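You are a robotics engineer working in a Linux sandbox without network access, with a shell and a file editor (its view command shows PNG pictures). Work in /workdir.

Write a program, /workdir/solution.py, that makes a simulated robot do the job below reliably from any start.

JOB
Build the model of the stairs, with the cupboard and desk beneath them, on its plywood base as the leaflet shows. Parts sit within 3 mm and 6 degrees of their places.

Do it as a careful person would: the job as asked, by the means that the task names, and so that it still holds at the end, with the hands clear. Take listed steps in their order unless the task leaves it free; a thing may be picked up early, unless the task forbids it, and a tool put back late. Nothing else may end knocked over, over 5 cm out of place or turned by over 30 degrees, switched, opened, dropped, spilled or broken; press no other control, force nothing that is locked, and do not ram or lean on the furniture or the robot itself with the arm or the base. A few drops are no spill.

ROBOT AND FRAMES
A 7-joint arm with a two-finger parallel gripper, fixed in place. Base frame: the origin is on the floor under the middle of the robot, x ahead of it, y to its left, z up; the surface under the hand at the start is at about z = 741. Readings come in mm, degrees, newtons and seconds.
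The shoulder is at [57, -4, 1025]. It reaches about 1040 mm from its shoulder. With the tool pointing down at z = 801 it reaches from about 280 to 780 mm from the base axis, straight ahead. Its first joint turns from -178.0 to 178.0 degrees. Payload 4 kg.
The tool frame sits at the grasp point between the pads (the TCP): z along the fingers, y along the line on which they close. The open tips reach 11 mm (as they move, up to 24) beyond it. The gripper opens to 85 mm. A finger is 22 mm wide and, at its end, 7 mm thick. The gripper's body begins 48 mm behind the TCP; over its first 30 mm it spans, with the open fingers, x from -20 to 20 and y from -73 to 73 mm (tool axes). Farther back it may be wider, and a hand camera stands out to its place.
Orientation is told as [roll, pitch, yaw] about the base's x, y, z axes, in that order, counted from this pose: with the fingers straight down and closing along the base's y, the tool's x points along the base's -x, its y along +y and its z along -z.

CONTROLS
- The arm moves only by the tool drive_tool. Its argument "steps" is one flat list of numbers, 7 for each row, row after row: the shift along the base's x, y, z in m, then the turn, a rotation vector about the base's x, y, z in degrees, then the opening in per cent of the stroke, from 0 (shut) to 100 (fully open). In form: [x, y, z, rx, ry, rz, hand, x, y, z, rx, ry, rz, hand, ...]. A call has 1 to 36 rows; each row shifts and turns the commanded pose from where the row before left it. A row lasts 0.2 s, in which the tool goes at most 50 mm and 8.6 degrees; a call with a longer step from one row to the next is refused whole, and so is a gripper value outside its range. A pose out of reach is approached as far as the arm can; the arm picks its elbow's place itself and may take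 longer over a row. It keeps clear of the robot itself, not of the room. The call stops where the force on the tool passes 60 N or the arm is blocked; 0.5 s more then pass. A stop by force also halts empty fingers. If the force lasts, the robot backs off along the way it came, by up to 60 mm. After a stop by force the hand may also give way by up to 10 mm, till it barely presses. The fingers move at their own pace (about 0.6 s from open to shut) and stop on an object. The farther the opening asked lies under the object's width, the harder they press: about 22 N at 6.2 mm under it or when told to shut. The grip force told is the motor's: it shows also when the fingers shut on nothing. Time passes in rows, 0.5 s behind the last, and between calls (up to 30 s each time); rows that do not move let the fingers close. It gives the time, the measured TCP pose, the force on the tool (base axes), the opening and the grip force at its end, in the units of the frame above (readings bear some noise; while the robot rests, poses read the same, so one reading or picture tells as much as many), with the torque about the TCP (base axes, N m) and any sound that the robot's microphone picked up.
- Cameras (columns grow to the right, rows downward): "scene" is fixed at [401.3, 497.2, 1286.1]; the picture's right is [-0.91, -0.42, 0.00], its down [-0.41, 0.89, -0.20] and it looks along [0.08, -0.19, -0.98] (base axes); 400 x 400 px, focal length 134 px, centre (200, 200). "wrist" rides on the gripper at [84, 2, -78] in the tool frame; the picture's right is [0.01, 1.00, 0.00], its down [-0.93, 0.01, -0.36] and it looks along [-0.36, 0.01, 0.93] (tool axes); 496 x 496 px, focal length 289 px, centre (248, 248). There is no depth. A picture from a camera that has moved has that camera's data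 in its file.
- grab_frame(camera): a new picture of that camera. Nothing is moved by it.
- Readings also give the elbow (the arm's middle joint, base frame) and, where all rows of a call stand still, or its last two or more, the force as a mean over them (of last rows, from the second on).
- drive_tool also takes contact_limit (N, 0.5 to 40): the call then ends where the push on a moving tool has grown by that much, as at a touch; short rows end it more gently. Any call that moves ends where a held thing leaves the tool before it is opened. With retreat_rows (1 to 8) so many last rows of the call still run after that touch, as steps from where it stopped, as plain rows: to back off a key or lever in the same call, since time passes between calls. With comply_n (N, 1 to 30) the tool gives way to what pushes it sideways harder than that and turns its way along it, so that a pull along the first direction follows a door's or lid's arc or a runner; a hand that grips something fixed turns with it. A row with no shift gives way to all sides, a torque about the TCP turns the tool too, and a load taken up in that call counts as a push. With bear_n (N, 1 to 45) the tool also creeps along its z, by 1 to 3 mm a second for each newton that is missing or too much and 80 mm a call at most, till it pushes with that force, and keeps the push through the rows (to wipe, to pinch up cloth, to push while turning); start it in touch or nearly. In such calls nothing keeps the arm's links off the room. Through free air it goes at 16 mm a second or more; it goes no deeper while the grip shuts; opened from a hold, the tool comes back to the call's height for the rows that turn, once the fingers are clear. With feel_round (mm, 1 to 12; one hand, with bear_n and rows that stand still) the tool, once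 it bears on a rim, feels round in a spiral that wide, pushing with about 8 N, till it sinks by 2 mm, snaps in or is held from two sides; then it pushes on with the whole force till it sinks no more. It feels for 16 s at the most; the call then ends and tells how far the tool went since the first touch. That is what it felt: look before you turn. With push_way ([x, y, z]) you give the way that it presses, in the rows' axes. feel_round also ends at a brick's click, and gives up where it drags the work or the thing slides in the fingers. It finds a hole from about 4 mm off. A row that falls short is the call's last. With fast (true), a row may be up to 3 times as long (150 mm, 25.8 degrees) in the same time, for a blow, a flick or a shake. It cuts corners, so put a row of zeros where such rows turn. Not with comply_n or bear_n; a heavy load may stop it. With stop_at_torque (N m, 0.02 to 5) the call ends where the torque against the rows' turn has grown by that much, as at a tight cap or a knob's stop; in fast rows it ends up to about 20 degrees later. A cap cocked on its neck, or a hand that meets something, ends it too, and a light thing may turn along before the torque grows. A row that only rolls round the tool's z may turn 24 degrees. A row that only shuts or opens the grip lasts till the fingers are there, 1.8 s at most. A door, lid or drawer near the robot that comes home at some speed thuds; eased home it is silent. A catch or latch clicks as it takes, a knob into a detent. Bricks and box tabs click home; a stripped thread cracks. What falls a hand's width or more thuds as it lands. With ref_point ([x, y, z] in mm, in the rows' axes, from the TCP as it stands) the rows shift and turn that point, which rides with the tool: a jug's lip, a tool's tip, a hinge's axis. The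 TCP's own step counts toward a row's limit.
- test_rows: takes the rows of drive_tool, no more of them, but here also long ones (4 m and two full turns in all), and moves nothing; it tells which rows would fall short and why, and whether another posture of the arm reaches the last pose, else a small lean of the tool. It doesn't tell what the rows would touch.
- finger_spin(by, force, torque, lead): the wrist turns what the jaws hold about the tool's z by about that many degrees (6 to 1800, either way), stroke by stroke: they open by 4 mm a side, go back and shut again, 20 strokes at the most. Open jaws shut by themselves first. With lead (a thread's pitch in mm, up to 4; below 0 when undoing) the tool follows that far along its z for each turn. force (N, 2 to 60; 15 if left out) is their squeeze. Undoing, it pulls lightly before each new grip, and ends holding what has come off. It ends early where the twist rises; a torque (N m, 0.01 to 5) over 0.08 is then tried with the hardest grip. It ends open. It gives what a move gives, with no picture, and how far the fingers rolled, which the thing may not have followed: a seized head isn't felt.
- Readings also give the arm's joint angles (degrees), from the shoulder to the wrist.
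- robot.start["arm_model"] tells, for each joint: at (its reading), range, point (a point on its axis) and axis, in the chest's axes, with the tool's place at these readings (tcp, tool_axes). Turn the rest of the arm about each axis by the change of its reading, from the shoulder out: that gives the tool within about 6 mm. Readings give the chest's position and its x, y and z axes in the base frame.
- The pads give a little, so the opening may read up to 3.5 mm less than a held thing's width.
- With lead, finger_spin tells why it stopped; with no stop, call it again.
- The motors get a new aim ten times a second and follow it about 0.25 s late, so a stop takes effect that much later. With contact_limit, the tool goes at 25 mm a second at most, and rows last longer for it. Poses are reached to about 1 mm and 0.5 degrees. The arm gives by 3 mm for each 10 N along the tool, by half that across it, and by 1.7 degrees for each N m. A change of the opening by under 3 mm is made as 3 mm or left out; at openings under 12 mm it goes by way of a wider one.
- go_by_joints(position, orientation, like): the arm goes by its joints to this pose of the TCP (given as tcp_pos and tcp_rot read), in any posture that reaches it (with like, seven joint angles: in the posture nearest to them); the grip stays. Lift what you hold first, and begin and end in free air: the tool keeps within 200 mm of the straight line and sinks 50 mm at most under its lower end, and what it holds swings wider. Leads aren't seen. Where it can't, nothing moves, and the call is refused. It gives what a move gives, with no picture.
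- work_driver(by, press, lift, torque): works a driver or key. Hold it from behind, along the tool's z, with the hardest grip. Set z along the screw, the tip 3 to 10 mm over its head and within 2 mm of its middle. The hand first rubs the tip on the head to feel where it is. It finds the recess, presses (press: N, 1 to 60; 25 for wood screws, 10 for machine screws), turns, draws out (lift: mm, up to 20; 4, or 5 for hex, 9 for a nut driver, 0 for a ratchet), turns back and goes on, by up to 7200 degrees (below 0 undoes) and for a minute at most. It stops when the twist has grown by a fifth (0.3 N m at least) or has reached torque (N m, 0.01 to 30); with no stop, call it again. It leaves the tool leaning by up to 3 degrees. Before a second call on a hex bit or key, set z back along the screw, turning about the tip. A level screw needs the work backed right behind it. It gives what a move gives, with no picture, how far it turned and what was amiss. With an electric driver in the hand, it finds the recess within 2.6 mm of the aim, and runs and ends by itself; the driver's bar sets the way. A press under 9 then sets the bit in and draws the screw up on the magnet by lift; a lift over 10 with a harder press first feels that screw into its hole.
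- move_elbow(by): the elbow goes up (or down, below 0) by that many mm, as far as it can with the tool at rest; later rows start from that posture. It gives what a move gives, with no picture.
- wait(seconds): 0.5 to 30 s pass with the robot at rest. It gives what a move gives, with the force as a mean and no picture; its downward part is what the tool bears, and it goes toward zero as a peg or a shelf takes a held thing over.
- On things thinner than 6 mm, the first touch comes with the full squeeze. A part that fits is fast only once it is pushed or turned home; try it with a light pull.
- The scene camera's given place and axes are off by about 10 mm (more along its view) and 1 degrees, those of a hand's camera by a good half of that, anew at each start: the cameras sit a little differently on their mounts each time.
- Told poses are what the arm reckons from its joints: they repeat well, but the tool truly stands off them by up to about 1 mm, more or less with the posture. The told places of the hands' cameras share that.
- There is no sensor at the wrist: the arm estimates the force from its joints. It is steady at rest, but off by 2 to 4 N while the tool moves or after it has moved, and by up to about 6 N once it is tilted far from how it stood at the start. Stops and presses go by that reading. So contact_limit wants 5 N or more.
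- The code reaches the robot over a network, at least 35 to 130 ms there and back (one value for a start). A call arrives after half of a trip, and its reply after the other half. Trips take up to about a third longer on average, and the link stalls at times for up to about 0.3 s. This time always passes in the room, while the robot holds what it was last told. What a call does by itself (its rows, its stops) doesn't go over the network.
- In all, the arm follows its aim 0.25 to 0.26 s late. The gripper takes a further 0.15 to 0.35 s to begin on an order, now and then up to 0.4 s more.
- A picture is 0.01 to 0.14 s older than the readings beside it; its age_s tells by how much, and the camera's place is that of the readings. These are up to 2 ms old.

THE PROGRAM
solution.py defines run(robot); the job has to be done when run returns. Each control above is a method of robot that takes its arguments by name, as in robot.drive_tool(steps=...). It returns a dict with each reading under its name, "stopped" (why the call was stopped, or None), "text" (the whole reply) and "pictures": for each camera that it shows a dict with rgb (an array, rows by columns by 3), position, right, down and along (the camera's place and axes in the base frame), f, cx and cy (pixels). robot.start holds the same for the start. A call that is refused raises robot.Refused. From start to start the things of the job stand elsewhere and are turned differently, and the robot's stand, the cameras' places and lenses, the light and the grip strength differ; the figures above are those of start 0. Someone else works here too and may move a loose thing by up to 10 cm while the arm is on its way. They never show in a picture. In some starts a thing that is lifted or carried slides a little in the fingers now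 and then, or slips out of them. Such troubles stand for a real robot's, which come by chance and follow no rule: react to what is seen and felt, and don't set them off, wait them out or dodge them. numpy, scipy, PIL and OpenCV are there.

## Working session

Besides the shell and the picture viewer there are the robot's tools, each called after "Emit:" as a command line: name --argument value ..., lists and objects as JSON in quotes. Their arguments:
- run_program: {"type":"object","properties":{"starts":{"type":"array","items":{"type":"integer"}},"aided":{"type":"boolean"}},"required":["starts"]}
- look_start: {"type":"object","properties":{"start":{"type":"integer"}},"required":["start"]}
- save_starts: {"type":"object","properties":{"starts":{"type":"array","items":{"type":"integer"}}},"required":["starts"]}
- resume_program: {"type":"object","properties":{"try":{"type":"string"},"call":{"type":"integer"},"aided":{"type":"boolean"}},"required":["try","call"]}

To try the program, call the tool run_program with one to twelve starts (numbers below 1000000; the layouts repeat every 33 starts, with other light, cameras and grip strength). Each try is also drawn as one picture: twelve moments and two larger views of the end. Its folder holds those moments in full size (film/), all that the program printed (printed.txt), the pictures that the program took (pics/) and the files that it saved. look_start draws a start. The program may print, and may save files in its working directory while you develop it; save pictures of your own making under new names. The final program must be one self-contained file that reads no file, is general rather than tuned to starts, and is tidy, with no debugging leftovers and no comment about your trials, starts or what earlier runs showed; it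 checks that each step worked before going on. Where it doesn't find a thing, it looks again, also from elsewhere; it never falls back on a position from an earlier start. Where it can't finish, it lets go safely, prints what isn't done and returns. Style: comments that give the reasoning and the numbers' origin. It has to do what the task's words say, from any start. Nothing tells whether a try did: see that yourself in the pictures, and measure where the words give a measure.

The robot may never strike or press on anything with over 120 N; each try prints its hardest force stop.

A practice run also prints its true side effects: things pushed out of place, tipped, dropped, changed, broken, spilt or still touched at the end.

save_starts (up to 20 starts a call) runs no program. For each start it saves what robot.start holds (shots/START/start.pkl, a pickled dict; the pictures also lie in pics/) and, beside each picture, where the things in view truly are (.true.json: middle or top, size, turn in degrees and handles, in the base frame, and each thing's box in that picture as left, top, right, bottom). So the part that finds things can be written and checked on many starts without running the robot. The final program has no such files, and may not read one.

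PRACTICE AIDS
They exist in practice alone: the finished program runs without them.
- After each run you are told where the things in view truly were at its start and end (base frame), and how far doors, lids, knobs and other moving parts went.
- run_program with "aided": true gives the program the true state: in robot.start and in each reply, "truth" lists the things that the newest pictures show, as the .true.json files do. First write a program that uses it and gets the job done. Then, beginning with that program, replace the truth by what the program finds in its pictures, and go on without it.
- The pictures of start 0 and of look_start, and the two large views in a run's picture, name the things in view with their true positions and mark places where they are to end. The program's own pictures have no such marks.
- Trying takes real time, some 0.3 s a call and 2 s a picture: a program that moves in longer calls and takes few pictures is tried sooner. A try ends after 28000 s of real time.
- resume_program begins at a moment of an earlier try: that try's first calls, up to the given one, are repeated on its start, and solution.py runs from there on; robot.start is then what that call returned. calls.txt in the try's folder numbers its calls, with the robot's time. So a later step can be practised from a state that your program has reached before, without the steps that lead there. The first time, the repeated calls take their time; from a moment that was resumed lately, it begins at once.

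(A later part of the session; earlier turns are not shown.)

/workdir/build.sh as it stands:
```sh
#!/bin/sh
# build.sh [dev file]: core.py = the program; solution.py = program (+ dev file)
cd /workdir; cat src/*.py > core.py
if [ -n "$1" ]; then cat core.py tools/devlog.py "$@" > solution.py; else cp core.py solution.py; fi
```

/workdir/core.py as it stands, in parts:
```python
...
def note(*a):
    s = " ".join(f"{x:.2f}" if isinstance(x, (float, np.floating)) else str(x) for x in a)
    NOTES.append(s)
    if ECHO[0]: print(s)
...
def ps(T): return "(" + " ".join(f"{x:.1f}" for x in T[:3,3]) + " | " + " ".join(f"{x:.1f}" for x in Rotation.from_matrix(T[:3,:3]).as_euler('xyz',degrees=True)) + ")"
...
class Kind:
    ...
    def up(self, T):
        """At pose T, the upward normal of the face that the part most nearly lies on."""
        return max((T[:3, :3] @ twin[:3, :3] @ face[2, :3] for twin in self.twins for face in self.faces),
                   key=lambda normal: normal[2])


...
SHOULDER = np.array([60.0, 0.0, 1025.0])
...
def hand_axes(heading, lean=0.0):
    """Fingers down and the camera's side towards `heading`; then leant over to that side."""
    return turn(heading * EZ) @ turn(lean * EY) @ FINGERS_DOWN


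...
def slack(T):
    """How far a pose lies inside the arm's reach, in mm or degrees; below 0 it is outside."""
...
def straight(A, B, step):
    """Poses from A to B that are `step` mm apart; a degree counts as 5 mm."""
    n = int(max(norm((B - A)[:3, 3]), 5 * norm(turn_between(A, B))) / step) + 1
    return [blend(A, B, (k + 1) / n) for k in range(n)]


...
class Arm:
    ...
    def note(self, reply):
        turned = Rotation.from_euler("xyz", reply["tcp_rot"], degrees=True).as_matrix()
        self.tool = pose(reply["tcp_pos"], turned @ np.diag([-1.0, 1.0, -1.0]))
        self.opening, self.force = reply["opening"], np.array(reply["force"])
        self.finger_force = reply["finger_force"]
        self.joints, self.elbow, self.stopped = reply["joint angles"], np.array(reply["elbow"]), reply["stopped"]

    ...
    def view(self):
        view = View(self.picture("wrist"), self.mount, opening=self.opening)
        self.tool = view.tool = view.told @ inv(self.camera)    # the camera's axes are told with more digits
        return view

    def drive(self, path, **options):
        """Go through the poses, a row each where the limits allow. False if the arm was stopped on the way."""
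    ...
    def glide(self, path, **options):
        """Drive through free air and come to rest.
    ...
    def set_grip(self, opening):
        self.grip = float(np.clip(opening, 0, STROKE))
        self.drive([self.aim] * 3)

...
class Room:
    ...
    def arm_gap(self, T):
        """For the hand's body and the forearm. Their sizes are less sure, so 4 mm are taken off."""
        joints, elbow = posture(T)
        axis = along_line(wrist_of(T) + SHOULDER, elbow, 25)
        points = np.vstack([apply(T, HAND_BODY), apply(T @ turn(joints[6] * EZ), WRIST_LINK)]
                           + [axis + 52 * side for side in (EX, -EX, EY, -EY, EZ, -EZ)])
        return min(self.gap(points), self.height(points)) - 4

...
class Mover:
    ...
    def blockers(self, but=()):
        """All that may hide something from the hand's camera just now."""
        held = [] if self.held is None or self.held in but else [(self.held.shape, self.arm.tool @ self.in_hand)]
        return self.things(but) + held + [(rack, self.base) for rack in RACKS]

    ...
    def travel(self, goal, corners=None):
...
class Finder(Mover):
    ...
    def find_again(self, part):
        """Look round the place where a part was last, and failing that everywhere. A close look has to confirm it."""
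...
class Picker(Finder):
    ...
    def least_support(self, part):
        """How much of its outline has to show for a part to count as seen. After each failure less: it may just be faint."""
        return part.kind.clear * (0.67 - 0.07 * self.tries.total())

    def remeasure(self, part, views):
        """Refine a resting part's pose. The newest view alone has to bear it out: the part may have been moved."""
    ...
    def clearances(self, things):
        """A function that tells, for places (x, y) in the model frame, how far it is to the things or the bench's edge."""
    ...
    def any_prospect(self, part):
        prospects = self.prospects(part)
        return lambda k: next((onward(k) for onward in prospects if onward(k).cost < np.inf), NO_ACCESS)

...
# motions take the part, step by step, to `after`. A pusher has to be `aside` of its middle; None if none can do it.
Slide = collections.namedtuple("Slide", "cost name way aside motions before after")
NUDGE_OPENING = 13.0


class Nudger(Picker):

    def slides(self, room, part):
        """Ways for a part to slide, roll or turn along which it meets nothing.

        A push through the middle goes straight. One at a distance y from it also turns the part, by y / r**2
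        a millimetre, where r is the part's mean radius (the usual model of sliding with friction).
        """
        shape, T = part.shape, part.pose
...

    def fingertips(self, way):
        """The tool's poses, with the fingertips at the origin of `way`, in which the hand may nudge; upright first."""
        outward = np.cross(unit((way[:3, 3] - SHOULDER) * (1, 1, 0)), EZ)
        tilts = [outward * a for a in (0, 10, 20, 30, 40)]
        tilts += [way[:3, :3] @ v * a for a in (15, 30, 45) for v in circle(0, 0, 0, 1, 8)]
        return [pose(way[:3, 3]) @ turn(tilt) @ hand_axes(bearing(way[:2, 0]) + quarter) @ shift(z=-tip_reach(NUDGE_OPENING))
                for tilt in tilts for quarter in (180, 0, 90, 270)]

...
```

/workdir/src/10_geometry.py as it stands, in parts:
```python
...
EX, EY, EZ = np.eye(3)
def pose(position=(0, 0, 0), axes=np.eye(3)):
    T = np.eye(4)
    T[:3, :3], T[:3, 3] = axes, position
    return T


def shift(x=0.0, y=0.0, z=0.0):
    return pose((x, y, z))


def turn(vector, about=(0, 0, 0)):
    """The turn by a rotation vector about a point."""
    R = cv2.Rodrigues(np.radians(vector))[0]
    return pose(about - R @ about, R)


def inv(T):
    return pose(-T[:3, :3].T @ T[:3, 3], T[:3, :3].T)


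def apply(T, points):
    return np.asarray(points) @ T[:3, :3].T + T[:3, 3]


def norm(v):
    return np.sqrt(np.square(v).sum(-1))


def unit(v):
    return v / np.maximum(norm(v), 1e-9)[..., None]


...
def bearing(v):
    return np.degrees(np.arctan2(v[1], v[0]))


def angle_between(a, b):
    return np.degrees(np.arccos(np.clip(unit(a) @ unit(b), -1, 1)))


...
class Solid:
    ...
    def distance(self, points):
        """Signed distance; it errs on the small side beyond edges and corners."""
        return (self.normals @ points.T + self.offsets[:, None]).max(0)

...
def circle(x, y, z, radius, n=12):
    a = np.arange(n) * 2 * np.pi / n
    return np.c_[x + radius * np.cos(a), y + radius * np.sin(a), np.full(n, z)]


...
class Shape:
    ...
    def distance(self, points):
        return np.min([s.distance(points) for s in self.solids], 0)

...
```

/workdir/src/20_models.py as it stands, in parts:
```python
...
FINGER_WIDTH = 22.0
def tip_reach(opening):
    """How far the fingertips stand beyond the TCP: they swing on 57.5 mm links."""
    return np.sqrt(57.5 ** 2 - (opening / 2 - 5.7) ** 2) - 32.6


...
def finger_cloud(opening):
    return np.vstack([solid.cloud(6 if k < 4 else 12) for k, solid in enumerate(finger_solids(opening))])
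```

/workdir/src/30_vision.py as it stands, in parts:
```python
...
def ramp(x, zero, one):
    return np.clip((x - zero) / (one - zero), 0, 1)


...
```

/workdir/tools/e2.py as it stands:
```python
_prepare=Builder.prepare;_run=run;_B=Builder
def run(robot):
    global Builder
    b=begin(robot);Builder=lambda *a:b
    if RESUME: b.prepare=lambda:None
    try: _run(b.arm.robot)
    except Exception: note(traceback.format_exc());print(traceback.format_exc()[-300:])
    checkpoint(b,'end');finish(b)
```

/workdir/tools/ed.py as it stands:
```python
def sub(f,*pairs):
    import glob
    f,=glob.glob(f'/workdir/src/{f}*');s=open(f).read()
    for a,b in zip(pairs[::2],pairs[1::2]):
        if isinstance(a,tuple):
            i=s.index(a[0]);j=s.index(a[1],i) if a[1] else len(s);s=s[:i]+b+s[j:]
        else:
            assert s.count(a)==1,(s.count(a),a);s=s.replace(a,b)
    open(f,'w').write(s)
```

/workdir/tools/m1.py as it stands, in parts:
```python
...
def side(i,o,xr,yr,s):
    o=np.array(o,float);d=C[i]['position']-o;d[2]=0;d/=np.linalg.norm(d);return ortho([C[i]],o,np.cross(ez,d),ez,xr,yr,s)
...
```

```bash
cd /workdir/tools; python3 - <<'E'
from ed import sub
sub('80','return part.kind.clear * (0.67 - 0.07 * self.tries.total())','return part.kind.clear * max(0.66 - 0.06 * self.tries.total(), 0.33)')
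sub('85',('Slide = collections','class Nudger'),'''Slide = collections.namedtuple("Slide", "cost name way aside motions before after")
# The tool's path begins in free air over its second pose.
Stroke = collections.namedtuple("Stroke", "opening path presses")
NARROW = 13.0         # the least opening that the fingers go to directly


''',('    def fingertips(self, way):',None),'''    def fingertips(self, way, opening):
        """The tool's poses, with the fingertips at the origin of `way`, in which the hand may nudge; upright first."""
        outward = np.cross(unit((way[:3, 3] - SHOULDER) * (1, 1, 0)), EZ)
        tilts = [outward * a for a in (0, 10, 20, 30, 40)]
        tilts += [way[:3, :3] @ v * a for a in (15, 30, 45) for v in circle(0, 0, 0, 1, 8)]
        return [pose(way[:3, 3]) @ turn(tilt) @ hand_axes(bearing(way[:2, 0]) + quarter) @ shift(z=-tip_reach(opening))
                for tilt in tilts for quarter in (180, 0, 90, 270)]

    def pushes(self, room, part, slide):
        """The strokes that would bring a slide about by pushing on the part's side."""
        fingers, ahead = finger_cloud(NARROW), slide.way[:3, 0]
        if slide.aside is None or part.kind.up(part.pose) @ ahead < -0.15:       # it would ride up
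            return
        local = apply(inv(slide.way) @ part.pose, part.shape.cloud)
        near = local[abs(local[:, 1] - slide.aside) < FINGER_WIDTH / 2]
        edge = near[near[:, 0] < near[:, 0].min() + 4].min(0)
        start = slide.way @ shift(edge[0], slide.aside + np.sign(slide.aside) * FINGER_WIDTH / 2, edge[2])
        foot, way_in = room.height(start[None, :3, 3]), np.vstack([fingers - back * EZ for back in (0, 15, 35)])

        def gap(tool):
            return part.shape.distance(apply(inv(part.pose) @ tool, way_in)).min()
        for tool, height in itertools.product(self.fingertips(start, NARROW), (max(foot - 3, 0), foot + 1.5)):
            tool = shift(z=height - room.height(apply(tool, fingers))) @ tool
            while slack(tool) > 0 and gap(tool) < 2.5:
                tool = pose(-1.5 * ahead) @ tool
            if gap(shift(z=-3) @ tool) > gap(tool) - 1.3:       # fingers that overhang a part would tip it over
                path = [pose((M @ start - start)[:3, 3] + 3.5 * ahead) @ tool for M in slide.motions]
                yield Stroke(NARROW, [tool @ shift(z=-35), tool] + path, False)

    def drags(self, room, part, slide):
        """The strokes that would bring a slide about by pressing on a low, level part: the pads grip better than the mat.

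        To turn it, both fingers have to press, and far apart.
        """
        shape, ahead, top = part.shape, slide.way[:3, 0], apply(part.pose, part.shape.corners)[:, 2].max()
        if slide.aside or top > self.top[2, 3] + 36 or angle_between(part.kind.up(part.pose), EZ) > 9:
            return
        turns = slide.motions[1][0, 0] < 0.999
        rolls = not shape.flat_sided and not turns and abs(part.pose[:3, 2] @ ahead) < 0.5
        for opening in (66, 36) if turns else (NARROW,):
            fingers = finger_cloud(opening)
            for tool, offset in itertools.product(self.fingertips(slide.way, opening), (-8, -3, 2, 5, 8) if rolls else (0, 6, 12)):
                tips = apply(tool, fingers)
                tips = tips[tips[:, 2] < tips[:, 2].min() + 0.6]
                if slack(tool) < -15 or rolls and (np.ptp(tips @ ahead) < 20 or abs(tool[:3, 0] @ ahead) < 0.9):
                    continue
                tool = pose((slide.way[:3, 3] - tips.mean(0) + offset * ahead) * (1, 1, 0) + (top - tips[:, 2].min()) * EZ) @ tool
                for _ in range(8):
                    gaps = shape.distance(apply(inv(part.pose) @ tool, fingers))
                    tool = shift(z=-np.clip(gaps.min(), 0, 2 * shape.flat_sided)) @ tool
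                if not turns or np.ptp(fingers[gaps < gaps.min() + 0.8, 1]) > opening:
                    # A post that rolls goes half as far as the fingers.
                    yield Stroke(opening, [shift(z=25) @ tool] + [(M @ M if rolls else M) @ tool for M in slide.motions], True)

    def plan_nudge(self, part, surely):
        """The best slide and its stroke, or None. Unless it has to help surely, it need only give more room or reach."""
        room, clearance, best = self.room([part]), self.clearances(self.blockers([part])), (np.inf, None)
        grip_cost = functools.partial(self.grip_cost, part, onward=self.any_prospect(part), room=room)

        def outlook(slide):
            if surely:        # best if it is enough even when it falls a step short
                cost = grip_cost(slide.after)
                return cost if np.isinf(cost) else np.clip(grip_cost(slide.before), cost, cost + 3)
            strain = abs(norm((slide.after[:3, 3] - SHOULDER)[:2]) - 550) / 20
            free = clearance(apply(inv(self.top) @ slide.after, part.shape.corners)[None, :, :2])
            return 2 + strain + 20 * ramp(free, 60, 0).mean()

        def is_free(stroke):
            return all(slack(T) > 0 for T in stroke.path) and all(
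                room.gap(apply(T, finger_cloud(stroke.opening))) > 0.5 and room.arm_gap(T) > 1 for T in stroke.path)
        for slide in sorted(self.slides(room, part), key=lambda slide: slide.cost):
            for presses, strokes in ((True, self.drags), (False, self.pushes)):
                # A part that is pressed on follows more truly than one that is pushed.
                cost = slide.cost + 1.5 * (not presses) + self.tries[slide.name, presses] ** 2 * (1 if surely else 4)
                stroke = cost + 2 < best[0] and next(filter(is_free, strokes(room, part, slide)), None)
                if stroke:
                    best = min(best, (cost + outlook(slide), (slide, stroke)), key=lambda option: option[0])
        return best[1]

    def nudge(self, part, surely=True):
        """Push or drag a part to where it can be gripped. False if there is no way to."""
        arm, plan = self.arm, self.plan_nudge(part, surely)
        if plan is None:
            return False
        (slide, (opening, (above, start, *path), presses)), self.handled = plan, part
        note("slide", surely, f"DRAG{opening:.0f}" if presses else "push", slide.name, len(slide.motions) - 1, ps(inv(self.top) @ part.pose), ps(inv(self.top) @ slide.after), ps(inv(self.top) @ start))
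        self.tries[slide.name, presses] += 1
        arm.set_grip(opening)
        self.travel(above)
        self.remeasure(part, [arm.view()])
        arm.drive(straight(above, shift(z=-6 * presses) @ start, 2 if presses else 5), contact_limit=5 if presses else 8)
        short = (arm.tool - start)[2, 3]
        if short < 2.5:
            press = shift(z=presses * (short - 2.5))       # some 6 N
            arm.drive([press @ T for T in [start] * presses + path], contact_limit=15)
        note(" slid", short, arm.force, ps(inv(path[-1]) @ arm.tool), arm.stopped)
        clear = pose((0, 0, 5) if presses else -4 * slide.way[:3, 0]) @ arm.aim
        arm.glide([arm.aim, clear, clear, pose((above - start)[:3, 3]) @ clear])
        part.pose = slide.after
        self.find_again(part)
        return True


''')
E
cd ..; ./build.sh; cd tools; timeout 550 python3 t11.py -v 021_start17:11:11 021_start19:2:2 2>&1 | cut -c1-250
```

```text
slide True DRAG66 (4, None) 4 (355.3 147.9 0.4 | 0.0 -0.1 86.2) (355.0 148.5 0.0 | 0.0 0.0 126.2) (354.6 148.2 24.5 | 180.0 -30.0 41.2)
 slid 175.29 0 (-77.3 -270.9 -247.0 | 4.8 -29.9 -10.2) None
021_start17:11:11 tread (355.3 147.9 0.4 | 0.0 -0.1 86.2) 11:DRAG66(4,None)4 7.4(13s)
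slide True DRAG13 (3, 0) 4 (-337.6 40.4 -0.3 | -0.0 0.1 -74.2) (-376.1 29.5 0.0 | 0.0 0.0 -74.2) (-358.0 37.2 31.8 | 175.8 19.6 -74.9)
 slid 62.92 0 (122.7 -451.9 -144.0 | -9.8 -17.7 -162.6) None
021_start19:2:2 desk well (-337.6 40.4 -0.3 | -0.0 0.1 -74.2) 2:DRAG13(3,0)4 2.6(14s)
```

```bash
cd /workdir; ./build.sh tools/e2.py; python3 -c "import solution"
```

```text
(no output)
```

Emit:
run_program --starts '[16,17,33,35,38,34,36,37,40,41,42,43]' --aided true

```text
start 16: the program ran to its end; ended at 1067 s after 528 calls; force stops 0; side effects: none; picture: runs/024_start16/film.png
truly, at the start (base frame, mm): model cupboard middle [377.0, 794.0, 775.0], turned -130.0 degrees; model desk leg middle [124.0, 420.0, 774.0], turned -57.0 degrees; model desk well middle [186.0, 697.0, 754.0], turned 91.0 degrees; model desk lid middle [73.0, 487.0, 750.0], turned 56.0 degrees; wall string middle [247.0, 561.0, 832.0], turned -143.0 degrees; open string middle [209.0, 616.0, 829.0], turned -149.0 degrees; stair tread middle [478.0, 176.0, 760.0], turned 29.0 degrees; newel post middle [370.0, 134.0, 805.0], turned -53.0 degrees; stair tread middle [531.0, 63.0, 760.0], turned 41.0 degrees; baluster middle [424.0, 64.0, 799.0], turned -53.0 degrees; stair tread middle [535.0, 214.0, 760.0], turned 35.0 degrees; baluster middle [472.0, 0.0, 799.0], turned -53.0 degrees; stair tread middle [613.0, 96.0, 760.0], turned 37.0 degrees; baluster middle [398.0, 98.0, 799.0], turned -53.0 degrees; stair tread middle [593.0, 246.0, 760.0], turned 27.0 degrees; baluster middle [496.0, -31.0, 799.0], turned -53.0 degrees
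truly, at the end (base frame, mm): model cupboard middle [390.0, 407.0, 793.0], turned -53.0 degrees; model desk leg middle [447.0, 332.0, 784.0], turned -53.0 degrees; model desk lid middle [423.0, 358.0, 814.0], turned -53.0 degrees; wall string middle [425.0, 426.0, 839.0], turned -53.0 degrees; open string middle [361.0, 378.0, 836.0], turned -53.0 degrees; stair tread middle [356.0, 452.0, 814.0], turned -53.0 degrees; newel post middle [299.0, 459.0, 827.0], turned 52.0 degrees; stair tread middle [380.0, 420.0, 840.0], turned -52.0 degrees; baluster middle [396.0, 332.0, 925.0], turned 7.0 degrees; stair tread middle [331.0, 484.0, 788.0], turned -53.0 degrees; baluster middle [348.0, 395.0, 873.0], turned 7.0 degrees; stair tread middle [404.0, 388.0, 866.0], turned -53.0 degrees; baluster middle [372.0, 363.0, 899.0], turned -8.0 degrees; stair tread middle [452.0, 324.0, 918.0], turned -53.0 degrees; baluster middle [324.0, 427.0, 847.0], turned -8.0 degrees; stair tread middle [428.0, 356.0, 892.0], turned -53.0 degrees
Trouble: the cupboard is not where it was.
All 19 parts are seen in their places.

start 17: the program ran to its end; ended at 1201 s after 587 calls; force stops 0; side effects: none; picture: runs/024_start17/film.png
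truly, at the start (base frame, mm): model cupboard middle [153.0, 744.0, 777.0], turned -8.0 degrees; model desk leg middle [217.0, 447.0, 776.0], turned -24.0 degrees; model desk well middle [241.0, 811.0, 756.0], turned 151.0 degrees; model desk lid middle [82.0, 671.0, 751.0], turned -54.0 degrees; wall string middle [303.0, 602.0, 834.0], turned -134.0 degrees; open string middle [257.0, 622.0, 828.0], turned -128.0 degrees; stair tread middle [559.0, 223.0, 760.0], turned 42.0 degrees; newel post middle [491.0, 199.0, 807.0], turned -44.0 degrees; stair tread middle [668.0, 136.0, 762.0], turned 51.0 degrees; baluster middle [554.0, 138.0, 801.0], turned -44.0 degrees; stair tread middle [625.0, 299.0, 762.0], turned 55.0 degrees; baluster middle [583.0, 110.0, 801.0], turned -44.0 degrees; stair tread middle [713.0, 185.0, 762.0], turned 51.0 degrees; baluster middle [524.0, 167.0, 801.0], turned -44.0 degrees; stair tread middle [682.0, 370.0, 762.0], turned 63.0 degrees; baluster middle [612.0, 82.0, 801.0], turned -44.0 degrees
truly, at the end (base frame, mm): model cupboard middle [467.0, 471.0, 795.0], turned -44.0 degrees; model desk leg middle [536.0, 406.0, 786.0], turned -44.0 degrees; model desk well middle [510.0, 430.0, 814.0], turned 136.0 degrees; model desk lid middle [509.0, 428.0, 816.0], turned -44.0 degrees; wall string middle [500.0, 496.0, 841.0], turned -44.0 degrees; open string middle [444.0, 439.0, 838.0], turned -44.0 degrees; stair tread middle [513.0, 427.0, 894.0], turned -45.0 degrees; newel post middle [515.0, 371.0, 959.0], turned -29.0 degrees; stair tread middle [398.0, 538.0, 790.0], turned -44.0 degrees; baluster middle [399.0, 481.0, 849.0], turned -14.0 degrees; stair tread middle [456.0, 482.0, 842.0], turned -44.0 degrees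; baluster middle [428.0, 453.0, 875.0], turned -14.0 degrees; stair tread middle [427.0, 510.0, 816.0], turned -44.0 degrees; baluster middle [457.0, 426.0, 901.0], turned 1.0 degrees; stair tread middle [484.0, 454.0, 868.0], turned 135.0 degrees; baluster middle [486.0, 398.0, 927.0], turned 16.0 degrees
Trouble: the desk lid slipped out of the fingers.
All 19 parts are seen in their places.

start 33: the program ran to its end; ended at 1065 s after 534 calls; force stops 0; side effects: none; picture: runs/024_start33/film.png
truly, at the start (base frame, mm): model cupboard middle [616.0, 556.0, 769.0], turned -144.0 degrees; model desk leg middle [241.0, 399.0, 768.0], turned -101.0 degrees; model desk well middle [337.0, 642.0, 748.0], turned 43.0 degrees; model desk lid middle [199.0, 604.0, 751.0], turned -174.0 degrees; wall string middle [417.0, 438.0, 824.0], turned -159.0 degrees; open string middle [391.0, 521.0, 820.0], turned -161.0 degrees; stair tread middle [441.0, 13.0, 754.0], turned 1.0 degrees; newel post middle [356.0, 18.0, 799.0], turned -77.0 degrees; stair tread middle [469.0, -157.0, 754.0], turned 13.0 degrees; baluster middle [366.0, -27.0, 793.0], turned -77.0 degrees; stair tread middle [517.0, 19.0, 754.0], turned -5.0 degrees; stair tread middle [542.0, -120.0, 754.0], turned 20.0 degrees; stair tread middle [603.0, 46.0, 754.0], turned 9.0 degrees; baluster middle [375.0, -68.0, 793.0], turned -77.0 degrees; stair tread middle [745.0, -58.0, 744.0], turned -14.0 degrees; newel post middle [401.0, -185.0, 799.0], turned -77.0 degrees
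truly, at the end (base frame, mm): model cupboard middle [487.0, 258.0, 787.0], turned -77.0 degrees; model desk leg middle [508.0, 166.0, 778.0], turned 103.0 degrees; model desk lid middle [498.0, 199.0, 808.0], turned -77.0 degrees; wall string middle [528.0, 261.0, 832.0], turned -77.0 degrees; open string middle [450.0, 243.0, 830.0], turned -77.0 degrees; stair tread middle [467.0, 352.0, 782.0], turned -77.0 degrees; newel post middle [471.0, 148.0, 951.0], turned -62.0 degrees; stair tread middle [501.0, 195.0, 886.0], turned -78.0 degrees; baluster middle [462.0, 187.0, 919.0], turned -32.0 degrees; stair tread middle [492.0, 234.0, 860.0], turned -78.0 degrees; baluster middle [445.0, 265.0, 867.0], turned -47.0 degrees; stair tread middle [510.0, 157.0, 912.0], turned -77.0 degrees; baluster middle [436.0, 304.0, 841.0], turned -17.0 degrees; stair tread middle [484.0, 274.0, 834.0], turned -77.0 degrees; baluster middle [453.0, 226.0, 893.0], turned -48.0 degrees; stair tread middle [475.0, 313.0, 808.0], turned -78.0 degrees
Trouble: the cupboard is not where it was.
Trouble: the fingers did not close on the desk lid.
All 19 parts are seen in their places.

start 35: the program ran to its end; ended at 1340 s after 603 calls; force stops 0; side effects: none; picture: runs/024_start35/film.png
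truly, at the start (base frame, mm): model cupboard middle [169.0, 835.0, 773.0], turned -179.0 degrees; model desk leg middle [50.0, 506.0, 772.0], turned -44.0 degrees; model desk well middle [-55.0, 774.0, 752.0], turned 22.0 degrees; model desk lid middle [-78.0, 602.0, 758.0], turned -38.0 degrees; wall string middle [115.0, 655.0, 830.0], turned -126.0 degrees; open string middle [72.0, 665.0, 824.0], turned -122.0 degrees; stair tread middle [423.0, 330.0, 758.0], turned 35.0 degrees; newel post middle [494.0, 184.0, 804.0], turned -36.0 degrees; stair tread middle [557.0, 242.0, 758.0], turned 68.0 degrees; baluster middle [429.0, 231.0, 798.0], turned -36.0 degrees; stair tread middle [501.0, 402.0, 758.0], turned 42.0 degrees; baluster middle [461.0, 207.0, 798.0], turned -36.0 degrees; stair tread middle [590.0, 326.0, 758.0], turned 47.0 degrees; baluster middle [358.0, 282.0, 798.0], turned -36.0 degrees; stair tread middle [527.0, 473.0, 758.0], turned 60.0 degrees; baluster middle [526.0, 160.0, 798.0], turned -36.0 degrees
truly, at the end (base frame, mm): model cupboard middle [296.0, 549.0, 791.0], turned -36.0 degrees; model desk leg middle [373.0, 494.0, 782.0], turned -36.0 degrees; model desk well middle [344.0, 514.0, 810.0], turned -36.0 degrees; model desk lid middle [342.0, 512.0, 812.0], turned -36.0 degrees; wall string middle [325.0, 577.0, 837.0], turned -36.0 degrees; open string middle [278.0, 513.0, 834.0], turned -36.0 degrees; stair tread middle [219.0, 605.0, 786.0], turned -36.0 degrees; newel post middle [195.0, 573.0, 826.0], turned 83.0 degrees; stair tread middle [316.0, 534.0, 864.0], turned -36.0 degrees; baluster middle [325.0, 479.0, 924.0], turned 24.0 degrees; stair tread middle [251.0, 582.0, 812.0], turned -36.0 degrees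; baluster middle [260.0, 525.0, 872.0], turned 22.0 degrees; stair tread middle [284.0, 558.0, 838.0], turned -36.0 degrees; baluster middle [292.0, 502.0, 898.0], turned 9.0 degrees; stair tread middle [348.0, 511.0, 890.0], turned -36.0 degrees; baluster middle [228.0, 549.0, 846.0], turned 24.0 degrees
Trouble: the handrail is not where it was.
Trouble: the handrail is not where it was.
Trouble: the handrail is not where it was.
All 19 parts are seen in their places.

start 38: the program ran to its end; ended at 977 s after 493 calls; force stops 0; side effects: none; picture: runs/024_start38/film.png
truly, at the start (base frame, mm): model cupboard middle [167.0, 731.0, 772.0], turned -138.0 degrees; model desk leg middle [76.0, 387.0, 771.0], turned -22.0 degrees; model desk well middle [77.0, 644.0, 751.0], turned -129.0 degrees; model desk lid middle [-24.0, 518.0, 756.0], turned -107.0 degrees; wall string middle [185.0, 541.0, 828.0], turned -127.0 degrees; open string middle [114.0, 579.0, 823.0], turned -126.0 degrees; stair tread middle [496.0, 215.0, 757.0], turned 68.0 degrees; newel post middle [488.0, 109.0, 802.0], turned -37.0 degrees; stair tread middle [600.0, 131.0, 757.0], turned 40.0 degrees; baluster middle [418.0, 162.0, 796.0], turned -37.0 degrees; stair tread middle [565.0, 279.0, 757.0], turned 59.0 degrees; baluster middle [455.0, 134.0, 796.0], turned -37.0 degrees; stair tread middle [645.0, 171.0, 757.0], turned 39.0 degrees; baluster middle [552.0, 60.0, 796.0], turned -37.0 degrees; stair tread middle [596.0, 347.0, 757.0], turned 67.0 degrees; baluster middle [584.0, 36.0, 796.0], turned -37.0 degrees
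truly, at the end (base frame, mm): model cupboard middle [363.0, 430.0, 790.0], turned -37.0 degrees; model desk leg middle [438.0, 373.0, 781.0], turned 143.0 degrees; model desk lid middle [409.0, 392.0, 811.0], turned -37.0 degrees; wall string middle [392.0, 458.0, 835.0], turned -37.0 degrees; open string middle [344.0, 394.0, 833.0], turned -37.0 degrees; stair tread middle [415.0, 391.0, 889.0], turned -37.0 degrees; newel post middle [422.0, 335.0, 954.0], turned 11.0 degrees; stair tread middle [287.0, 488.0, 785.0], turned -38.0 degrees; baluster middle [295.0, 432.0, 844.0], turned -7.0 degrees; stair tread middle [351.0, 439.0, 837.0], turned -37.0 degrees; baluster middle [390.0, 359.0, 922.0], turned 23.0 degrees; stair tread middle [319.0, 464.0, 811.0], turned -37.0 degrees; baluster middle [358.0, 384.0, 896.0], turned 23.0 degrees; stair tread middle [446.0, 367.0, 915.0], turned -37.0 degrees; baluster middle [327.0, 408.0, 870.0], turned 8.0 degrees; stair tread middle [382.0, 415.0, 863.0], turned -37.0 degrees
All 19 parts are seen in their places.

start 34: the program ran to its end; ended at 1125 s after 545 calls; force stops 0; side effects: none; picture: runs/024_start34/film.png
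truly, at the start (base frame, mm): model cupboard middle [798.0, 181.0, 760.0], turned -21.0 degrees; model desk leg middle [441.0, 30.0, 759.0], turned -127.0 degrees; model desk well middle [459.0, 264.0, 739.0], turned -28.0 degrees; model desk lid middle [659.0, 194.0, 735.0], turned -4.0 degrees; wall string middle [533.0, 141.0, 817.0], turned -4.0 degrees; open string middle [529.0, 86.0, 814.0], turned -4.0 degrees; stair tread middle [409.0, -347.0, 745.0], turned -21.0 degrees; newel post middle [339.0, -316.0, 790.0], turned -94.0 degrees; stair tread middle [405.0, -484.0, 745.0], turned -12.0 degrees; baluster middle [333.0, -403.0, 784.0], turned -94.0 degrees; stair tread middle [493.0, -351.0, 745.0], turned 0.0 degrees; baluster middle [330.0, -443.0, 784.0], turned -94.0 degrees; stair tread middle [492.0, -474.0, 745.0], turned 14.0 degrees; baluster middle [327.0, -483.0, 784.0], turned -94.0 degrees; stair tread middle [563.0, -372.0, 745.0], turned 0.0 degrees; baluster middle [324.0, -523.0, 784.0], turned -94.0 degrees
truly, at the end (base frame, mm): model cupboard middle [534.0, -124.0, 778.0], turned -94.0 degrees; model desk leg middle [527.0, -217.0, 769.0], turned -94.0 degrees; model desk well middle [530.0, -183.0, 797.0], turned -94.0 degrees; model desk lid middle [527.0, -183.0, 799.0], turned -94.0 degrees; wall string middle [573.0, -133.0, 824.0], turned -94.0 degrees; open string middle [494.0, -127.0, 821.0], turned -94.0 degrees; stair tread middle [535.0, -108.0, 825.0], turned -94.0 degrees; newel post middle [501.0, -25.0, 812.0], turned 56.0 degrees; stair tread middle [541.0, -28.0, 773.0], turned -94.0 degrees; baluster middle [489.0, -184.0, 910.0], turned -43.0 degrees; stair tread middle [529.0, -188.0, 877.0], turned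 -94.0 degrees; baluster middle [492.0, -145.0, 884.0], turned -38.0 degrees; stair tread middle [532.0, -147.0, 851.0], turned -94.0 degrees; baluster middle [495.0, -105.0, 858.0], turned -35.0 degrees; stair tread middle [538.0, -68.0, 799.0], turned -94.0 degrees; baluster middle [498.0, -65.0, 832.0], turned -35.0 degrees
Trouble: the desk lid slipped out of the fingers.
Trouble: there is no room for the hand where it has to go.
All 19 parts are seen in their places.

start 36: the program ran to its end; ended at 1489 s after 653 calls; force stops 0; side effects: none; picture: runs/024_start36/film.png
truly, at the start (base frame, mm): model cupboard middle [437.0, 553.0, 770.0], turned -31.0 degrees; model desk leg middle [178.0, 468.0, 769.0], turned -25.0 degrees; model desk well middle [122.0, 734.0, 749.0], turned 67.0 degrees; model desk lid middle [362.0, 793.0, 745.0], turned -112.0 degrees; wall string middle [210.0, 623.0, 827.0], turned 40.0 degrees; open string middle [269.0, 584.0, 823.0], turned 34.0 degrees; stair tread middle [487.0, 211.0, 755.0], turned 51.0 degrees; newel post middle [473.0, 62.0, 801.0], turned -50.0 degrees; stair tread middle [562.0, 82.0, 755.0], turned 45.0 degrees; baluster middle [447.0, 93.0, 795.0], turned -50.0 degrees; stair tread middle [552.0, 249.0, 755.0], turned 35.0 degrees; baluster middle [420.0, 125.0, 795.0], turned -50.0 degrees; stair tread middle [631.0, 134.0, 755.0], turned 38.0 degrees; baluster middle [391.0, 160.0, 795.0], turned -50.0 degrees; stair tread middle [605.0, 295.0, 755.0], turned 33.0 degrees; baluster middle [525.0, 1.0, 795.0], turned -50.0 degrees
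truly, at the end (base frame, mm): model cupboard middle [395.0, 434.0, 788.0], turned -50.0 degrees; model desk leg middle [456.0, 362.0, 779.0], turned -50.0 degrees; model desk well middle [433.0, 388.0, 807.0], turned 130.0 degrees; model desk lid middle [431.0, 387.0, 809.0], turned -50.0 degrees; wall string middle [430.0, 455.0, 834.0], turned -50.0 degrees; open string middle [369.0, 404.0, 831.0], turned -50.0 degrees; stair tread middle [462.0, 355.0, 913.0], turned -50.0 degrees; newel post middle [432.0, 329.0, 953.0], turned -21.0 degrees; stair tread middle [385.0, 446.0, 835.0], turned -50.0 degrees; baluster middle [406.0, 359.0, 921.0], turned 9.0 degrees; stair tread middle [333.0, 507.0, 783.0], turned -50.0 degrees; baluster middle [354.0, 421.0, 869.0], turned -35.0 degrees; stair tread middle [410.0, 416.0, 861.0], turned -50.0 degrees; baluster middle [329.0, 451.0, 843.0], turned -35.0 degrees; stair tread middle [359.0, 477.0, 809.0], turned -51.0 degrees; baluster middle [380.0, 390.0, 895.0], turned 10.0 degrees
Trouble: the handrail is not where it was.
Trouble: the handrail is not where it was.
Trouble: the handrail is not where it was.
Trouble: the handrail is not where it was.
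All 19 parts are seen in their places.

start 37: the program ran to its end; ended at 1126 s after 551 calls; force stops 0; side effects: none; picture: runs/024_start37/film.png
truly, at the start (base frame, mm): model cupboard middle [791.0, 471.0, 765.0], turned 68.0 degrees; model desk leg middle [354.0, 260.0, 764.0], turned -79.0 degrees; model desk well middle [619.0, 439.0, 744.0], turned -101.0 degrees; model desk lid middle [367.0, 447.0, 750.0], turned -127.0 degrees; wall string middle [538.0, 292.0, 822.0], turned 2.0 degrees; open string middle [536.0, 347.0, 819.0], turned 2.0 degrees; stair tread middle [475.0, -95.0, 746.0], turned 4.0 degrees; newel post middle [389.0, -127.0, 796.0], turned -88.0 degrees; stair tread middle [494.0, -306.0, 750.0], turned 2.0 degrees; baluster middle [391.0, -215.0, 790.0], turned -88.0 degrees; stair tread middle [556.0, -141.0, 750.0], turned -1.0 degrees; baluster middle [392.0, -255.0, 790.0], turned -88.0 degrees; stair tread middle [575.0, -296.0, 750.0], turned 10.0 degrees; baluster middle [390.0, -173.0, 790.0], turned -88.0 degrees; stair tread middle [638.0, -137.0, 750.0], turned 19.0 degrees; baluster middle [395.0, -335.0, 790.0], turned -88.0 degrees
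truly, at the end (base frame, mm): model cupboard middle [563.0, 84.0, 784.0], turned -89.0 degrees; model desk leg middle [566.0, -10.0, 775.0], turned -88.0 degrees; model desk lid middle [562.0, 25.0, 805.0], turned -89.0 degrees; wall string middle [604.0, 79.0, 829.0], turned -88.0 degrees; open string middle [524.0, 77.0, 826.0], turned -89.0 degrees; stair tread middle [563.0, 100.0, 830.0], turned 92.0 degrees; newel post middle [526.0, -21.0, 948.0], turned -58.0 degrees; stair tread middle [562.0, 140.0, 804.0], turned -88.0 degrees; baluster middle [522.0, 138.0, 838.0], turned -58.0 degrees; stair tread middle [561.0, 180.0, 778.0], turned -88.0 degrees; baluster middle [525.0, 18.0, 916.0], turned -29.0 degrees; stair tread middle [565.0, 20.0, 882.0], turned -88.0 degrees; baluster middle [524.0, 58.0, 890.0], turned -43.0 degrees; stair tread middle [566.0, -21.0, 908.0], turned -88.0 degrees; baluster middle [523.0, 99.0, 864.0], turned -28.0 degrees; stair tread middle [564.0, 60.0, 856.0], turned -88.0 degrees
Trouble: the open string slipped out of the fingers.
Trouble: the handrail lies a little otherwise than it seemed to.
All 19 parts are seen in their places.

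start 40: the program ran to its end; ended at 1319 s after 595 calls; force stops 0; side effects: none; picture: runs/024_start40/film.png
truly, at the start (base frame, mm): model cupboard middle [213.0, 852.0, 762.0], turned -75.0 degrees; model desk leg middle [30.0, 499.0, 761.0], turned -70.0 degrees; model desk well middle [33.0, 765.0, 741.0], turned -105.0 degrees; model desk lid middle [-93.0, 694.0, 743.0], turned 125.0 degrees; wall string middle [127.0, 637.0, 819.0], turned -134.0 degrees; open string middle [69.0, 668.0, 813.0], turned -137.0 degrees; stair tread middle [360.0, 267.0, 744.0], turned 56.0 degrees; newel post middle [464.0, 89.0, 792.0], turned -44.0 degrees; stair tread middle [500.0, 186.0, 747.0], turned 46.0 degrees; baluster middle [377.0, 172.0, 786.0], turned -44.0 degrees; stair tread middle [455.0, 320.0, 747.0], turned 41.0 degrees; baluster middle [314.0, 233.0, 786.0], turned -44.0 degrees; stair tread middle [570.0, 237.0, 747.0], turned 42.0 degrees; baluster middle [435.0, 117.0, 786.0], turned -44.0 degrees; stair tread middle [523.0, 380.0, 747.0], turned 39.0 degrees; baluster middle [406.0, 144.0, 786.0], turned -44.0 degrees
truly, at the end (base frame, mm): model cupboard middle [291.0, 506.0, 780.0], turned -44.0 degrees; model desk leg middle [359.0, 441.0, 771.0], turned -44.0 degrees; model desk well middle [334.0, 465.0, 799.0], turned -44.0 degrees; model desk lid middle [332.0, 463.0, 801.0], turned -44.0 degrees; wall string middle [323.0, 531.0, 826.0], turned -44.0 degrees; open string middle [268.0, 473.0, 823.0], turned -44.0 degrees; stair tread middle [366.0, 434.0, 905.0], turned 136.0 degrees; newel post middle [194.0, 543.0, 814.0], turned 75.0 degrees; stair tread middle [251.0, 545.0, 801.0], turned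 -44.0 degrees; baluster middle [280.0, 460.0, 886.0], turned 16.0 degrees; stair tread middle [337.0, 461.0, 879.0], turned 136.0 degrees; baluster middle [309.0, 432.0, 912.0], turned 1.0 degrees; stair tread middle [279.0, 517.0, 827.0], turned -44.0 degrees; baluster middle [252.0, 488.0, 860.0], turned 16.0 degrees; stair tread middle [308.0, 489.0, 853.0], turned -44.0 degrees; baluster middle [223.0, 516.0, 834.0], turned -13.0 degrees
Trouble: the desk lid lies a little otherwise than it seemed to.
Trouble: the fingers did not close on the tread.
All 19 parts are seen in their places.

start 41: the program ran to its end; ended at 963 s after 501 calls; force stops 0; side effects: none; picture: runs/024_start41/film.png
truly, at the start (base frame, mm): model cupboard middle [355.0, 405.0, 769.0], turned -22.0 degrees; model desk leg middle [463.0, 335.0, 768.0], turned -51.0 degrees; model desk well middle [510.0, 581.0, 748.0], turned -7.0 degrees; model desk lid middle [363.0, 591.0, 744.0], turned 58.0 degrees; wall string middle [526.0, 445.0, 826.0], turned 14.0 degrees; open string middle [539.0, 392.0, 823.0], turned 14.0 degrees; stair tread middle [564.0, -65.0, 754.0], turned 18.0 degrees; newel post middle [501.0, -135.0, 800.0], turned -76.0 degrees; stair tread middle [606.0, -177.0, 754.0], turned 18.0 degrees; baluster middle [491.0, -94.0, 794.0], turned -76.0 degrees; stair tread middle [660.0, -55.0, 754.0], turned 18.0 degrees; baluster middle [481.0, -49.0, 794.0], turned -76.0 degrees; stair tread middle [686.0, -180.0, 754.0], turned 27.0 degrees; baluster middle [520.0, -212.0, 794.0], turned -76.0 degrees; stair tread middle [726.0, -6.0, 754.0], turned 33.0 degrees; baluster middle [529.0, -251.0, 794.0], turned -76.0 degrees
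truly, at the end (base frame, mm): model cupboard middle [608.0, 193.0, 787.0], turned -76.0 degrees; model desk leg middle [630.0, 101.0, 778.0], turned -76.0 degrees; model desk lid middle [619.0, 135.0, 808.0], turned -76.0 degrees; wall string middle [648.0, 197.0, 833.0], turned -76.0 degrees; open string middle [570.0, 178.0, 830.0], turned -76.0 degrees; stair tread middle [585.0, 287.0, 782.0], turned -77.0 degrees; newel post middle [547.0, 277.0, 822.0], turned 43.0 degrees; stair tread middle [604.0, 209.0, 834.0], turned -77.0 degrees; baluster middle [584.0, 122.0, 920.0], turned -17.0 degrees; stair tread middle [594.0, 248.0, 808.0], turned -76.0 degrees; baluster middle [565.0, 199.0, 868.0], turned -62.0 degrees; stair tread middle [613.0, 170.0, 860.0], turned -76.0 degrees; baluster middle [574.0, 160.0, 894.0], turned -17.0 degrees; stair tread middle [632.0, 92.0, 912.0], turned -77.0 degrees; baluster middle [556.0, 238.0, 842.0], turned -31.0 degrees; stair tread middle [622.0, 131.0, 886.0], turned -76.0 degrees
All 19 parts are seen in their places.

start 42: the program ran to its end; ended at 1001 s after 491 calls; force stops 0; side effects: none; picture: runs/024_start42/film.png
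truly, at the start (base frame, mm): model cupboard middle [236.0, 695.0, 778.0], turned 138.0 degrees; model desk leg middle [140.0, 433.0, 777.0], turned -77.0 degrees; model desk well middle [138.0, 742.0, 757.0], turned -102.0 degrees; model desk lid middle [33.0, 660.0, 753.0], turned 152.0 degrees; wall string middle [270.0, 562.0, 835.0], turned -136.0 degrees; open string middle [222.0, 608.0, 832.0], turned -141.0 degrees; stair tread middle [485.0, 220.0, 760.0], turned 60.0 degrees; newel post middle [592.0, 5.0, 808.0], turned -46.0 degrees; stair tread middle [590.0, 153.0, 763.0], turned 45.0 degrees; baluster middle [508.0, 91.0, 802.0], turned -46.0 degrees; stair tread middle [580.0, 254.0, 763.0], turned 39.0 degrees; baluster middle [536.0, 63.0, 802.0], turned -46.0 degrees; stair tread middle [680.0, 162.0, 763.0], turned 57.0 degrees; baluster middle [446.0, 154.0, 802.0], turned -46.0 degrees; stair tread middle [651.0, 311.0, 763.0], turned 39.0 degrees; baluster middle [479.0, 121.0, 802.0], turned -46.0 degrees
truly, at the end (base frame, mm): model cupboard middle [431.0, 427.0, 796.0], turned -45.0 degrees; model desk leg middle [497.0, 360.0, 787.0], turned -46.0 degrees; model desk lid middle [471.0, 383.0, 817.0], turned -46.0 degrees; wall string middle [464.0, 451.0, 842.0], turned -46.0 degrees; open string middle [407.0, 395.0, 839.0], turned -46.0 degrees; stair tread middle [420.0, 438.0, 843.0], turned -46.0 degrees; newel post middle [336.0, 468.0, 830.0], turned 55.0 degrees; stair tread middle [364.0, 496.0, 791.0], turned -46.0 degrees; baluster middle [392.0, 410.0, 876.0], turned -15.0 degrees; stair tread middle [448.0, 410.0, 869.0], turned -46.0 degrees; baluster middle [448.0, 354.0, 928.0], turned 14.0 degrees; stair tread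 middle [476.0, 381.0, 895.0], turned -45.0 degrees; baluster middle [419.0, 382.0, 902.0], turned -15.0 degrees; stair tread middle [392.0, 467.0, 817.0], turned -45.0 degrees; baluster middle [364.0, 439.0, 850.0], turned -15.0 degrees; stair tread middle [504.0, 353.0, 921.0], turned -45.0 degrees
All 19 parts are seen in their places.

start 43: the program ran to its end; ended at 574 s after 281 calls; force stops 0; side effects: none; picture: runs/024_start43/film.png
truly, at the start (base frame, mm): model cupboard middle [360.0, 706.0, 776.0], turned -130.0 degrees; model desk leg middle [305.0, 408.0, 775.0], turned -107.0 degrees; model desk well middle [255.0, 673.0, 755.0], turned -102.0 degrees; model desk lid middle [162.0, 538.0, 760.0], turned -165.0 degrees; wall string middle [387.0, 530.0, 833.0], turned -148.0 degrees; open string middle [358.0, 577.0, 830.0], turned -148.0 degrees; stair tread middle [561.0, 110.0, 761.0], turned 15.0 degrees; newel post middle [539.0, -15.0, 807.0], turned -58.0 degrees; stair tread middle [650.0, 11.0, 761.0], turned 15.0 degrees; baluster middle [518.0, 19.0, 801.0], turned -58.0 degrees; stair tread middle [627.0, 162.0, 761.0], turned 38.0 degrees; baluster middle [471.0, 94.0, 801.0], turned -58.0 degrees; stair tread middle [706.0, 61.0, 761.0], turned 31.0 degrees; baluster middle [560.0, -49.0, 801.0], turned -58.0 degrees; stair tread middle [773.0, 241.0, 751.0], turned 41.0 degrees; baluster middle [495.0, 55.0, 801.0], turned -58.0 degrees
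truly, at the end (base frame, mm): model cupboard middle [515.0, 364.0, 794.0], turned -58.0 degrees; model desk lid middle [544.0, 312.0, 815.0], turned -59.0 degrees; wall string middle [552.0, 380.0, 840.0], turned -58.0 degrees; open string middle [473.0, 331.0, 838.0], turned -58.0 degrees; stair tread middle [464.0, 445.0, 791.0], turned -59.0 degrees; stair tread middle [485.0, 411.0, 816.0], turned -58.0 degrees; stair tread middle [627.0, 162.0, 761.0], turned 38.0 degrees; baluster middle [471.0, 94.0, 801.0], turned -58.0 degrees; stair tread middle [706.0, 61.0, 761.0], turned 31.0 degrees; stair tread middle [773.0, 241.0, 751.0], turned 41.0 degrees; stair tread middle [760.0, 93.0, 761.0], turned 36.0 degrees; handrail middle [362.0, 268.0, 766.0], turned -79.0 degrees; stair model leaflet middle [685.0, 575.0, 881.0], turned -67.0 degrees
Trouble: the arm does not get to its place.
Trouble: there is no room for the hand where it has to go.
Trouble: there is no room for the hand where it has to go.
Trouble: there is no room for the hand where it has to go.
Trouble: there is no room for the hand where it has to go.
Trouble: there is no room for the hand where it has to go.
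Trouble: there is no room for the hand where it has to go.
Trouble: there is no room for the hand where it has to go.
Trouble: there is no room for the hand where it has to go.
Trouble: there is no room for the hand where it has to go.
Trouble: there is no room for the hand where it has to go.
Trouble: there is no room for the hand where it has to go.
Trouble: there is no room for the hand where it has to go.
Trouble: there is no room for the hand where it has to go.
Trouble: there is no room for the hand where it has to go.
Trouble: there is no room for the hand where it has to go.
Stopped: the open string could not be fitted.
Not done; still to be fitted: open string, tread, tread, tread, tread, baluster, baluster, baluster, baluster, newel post, newel post, handrail.
```

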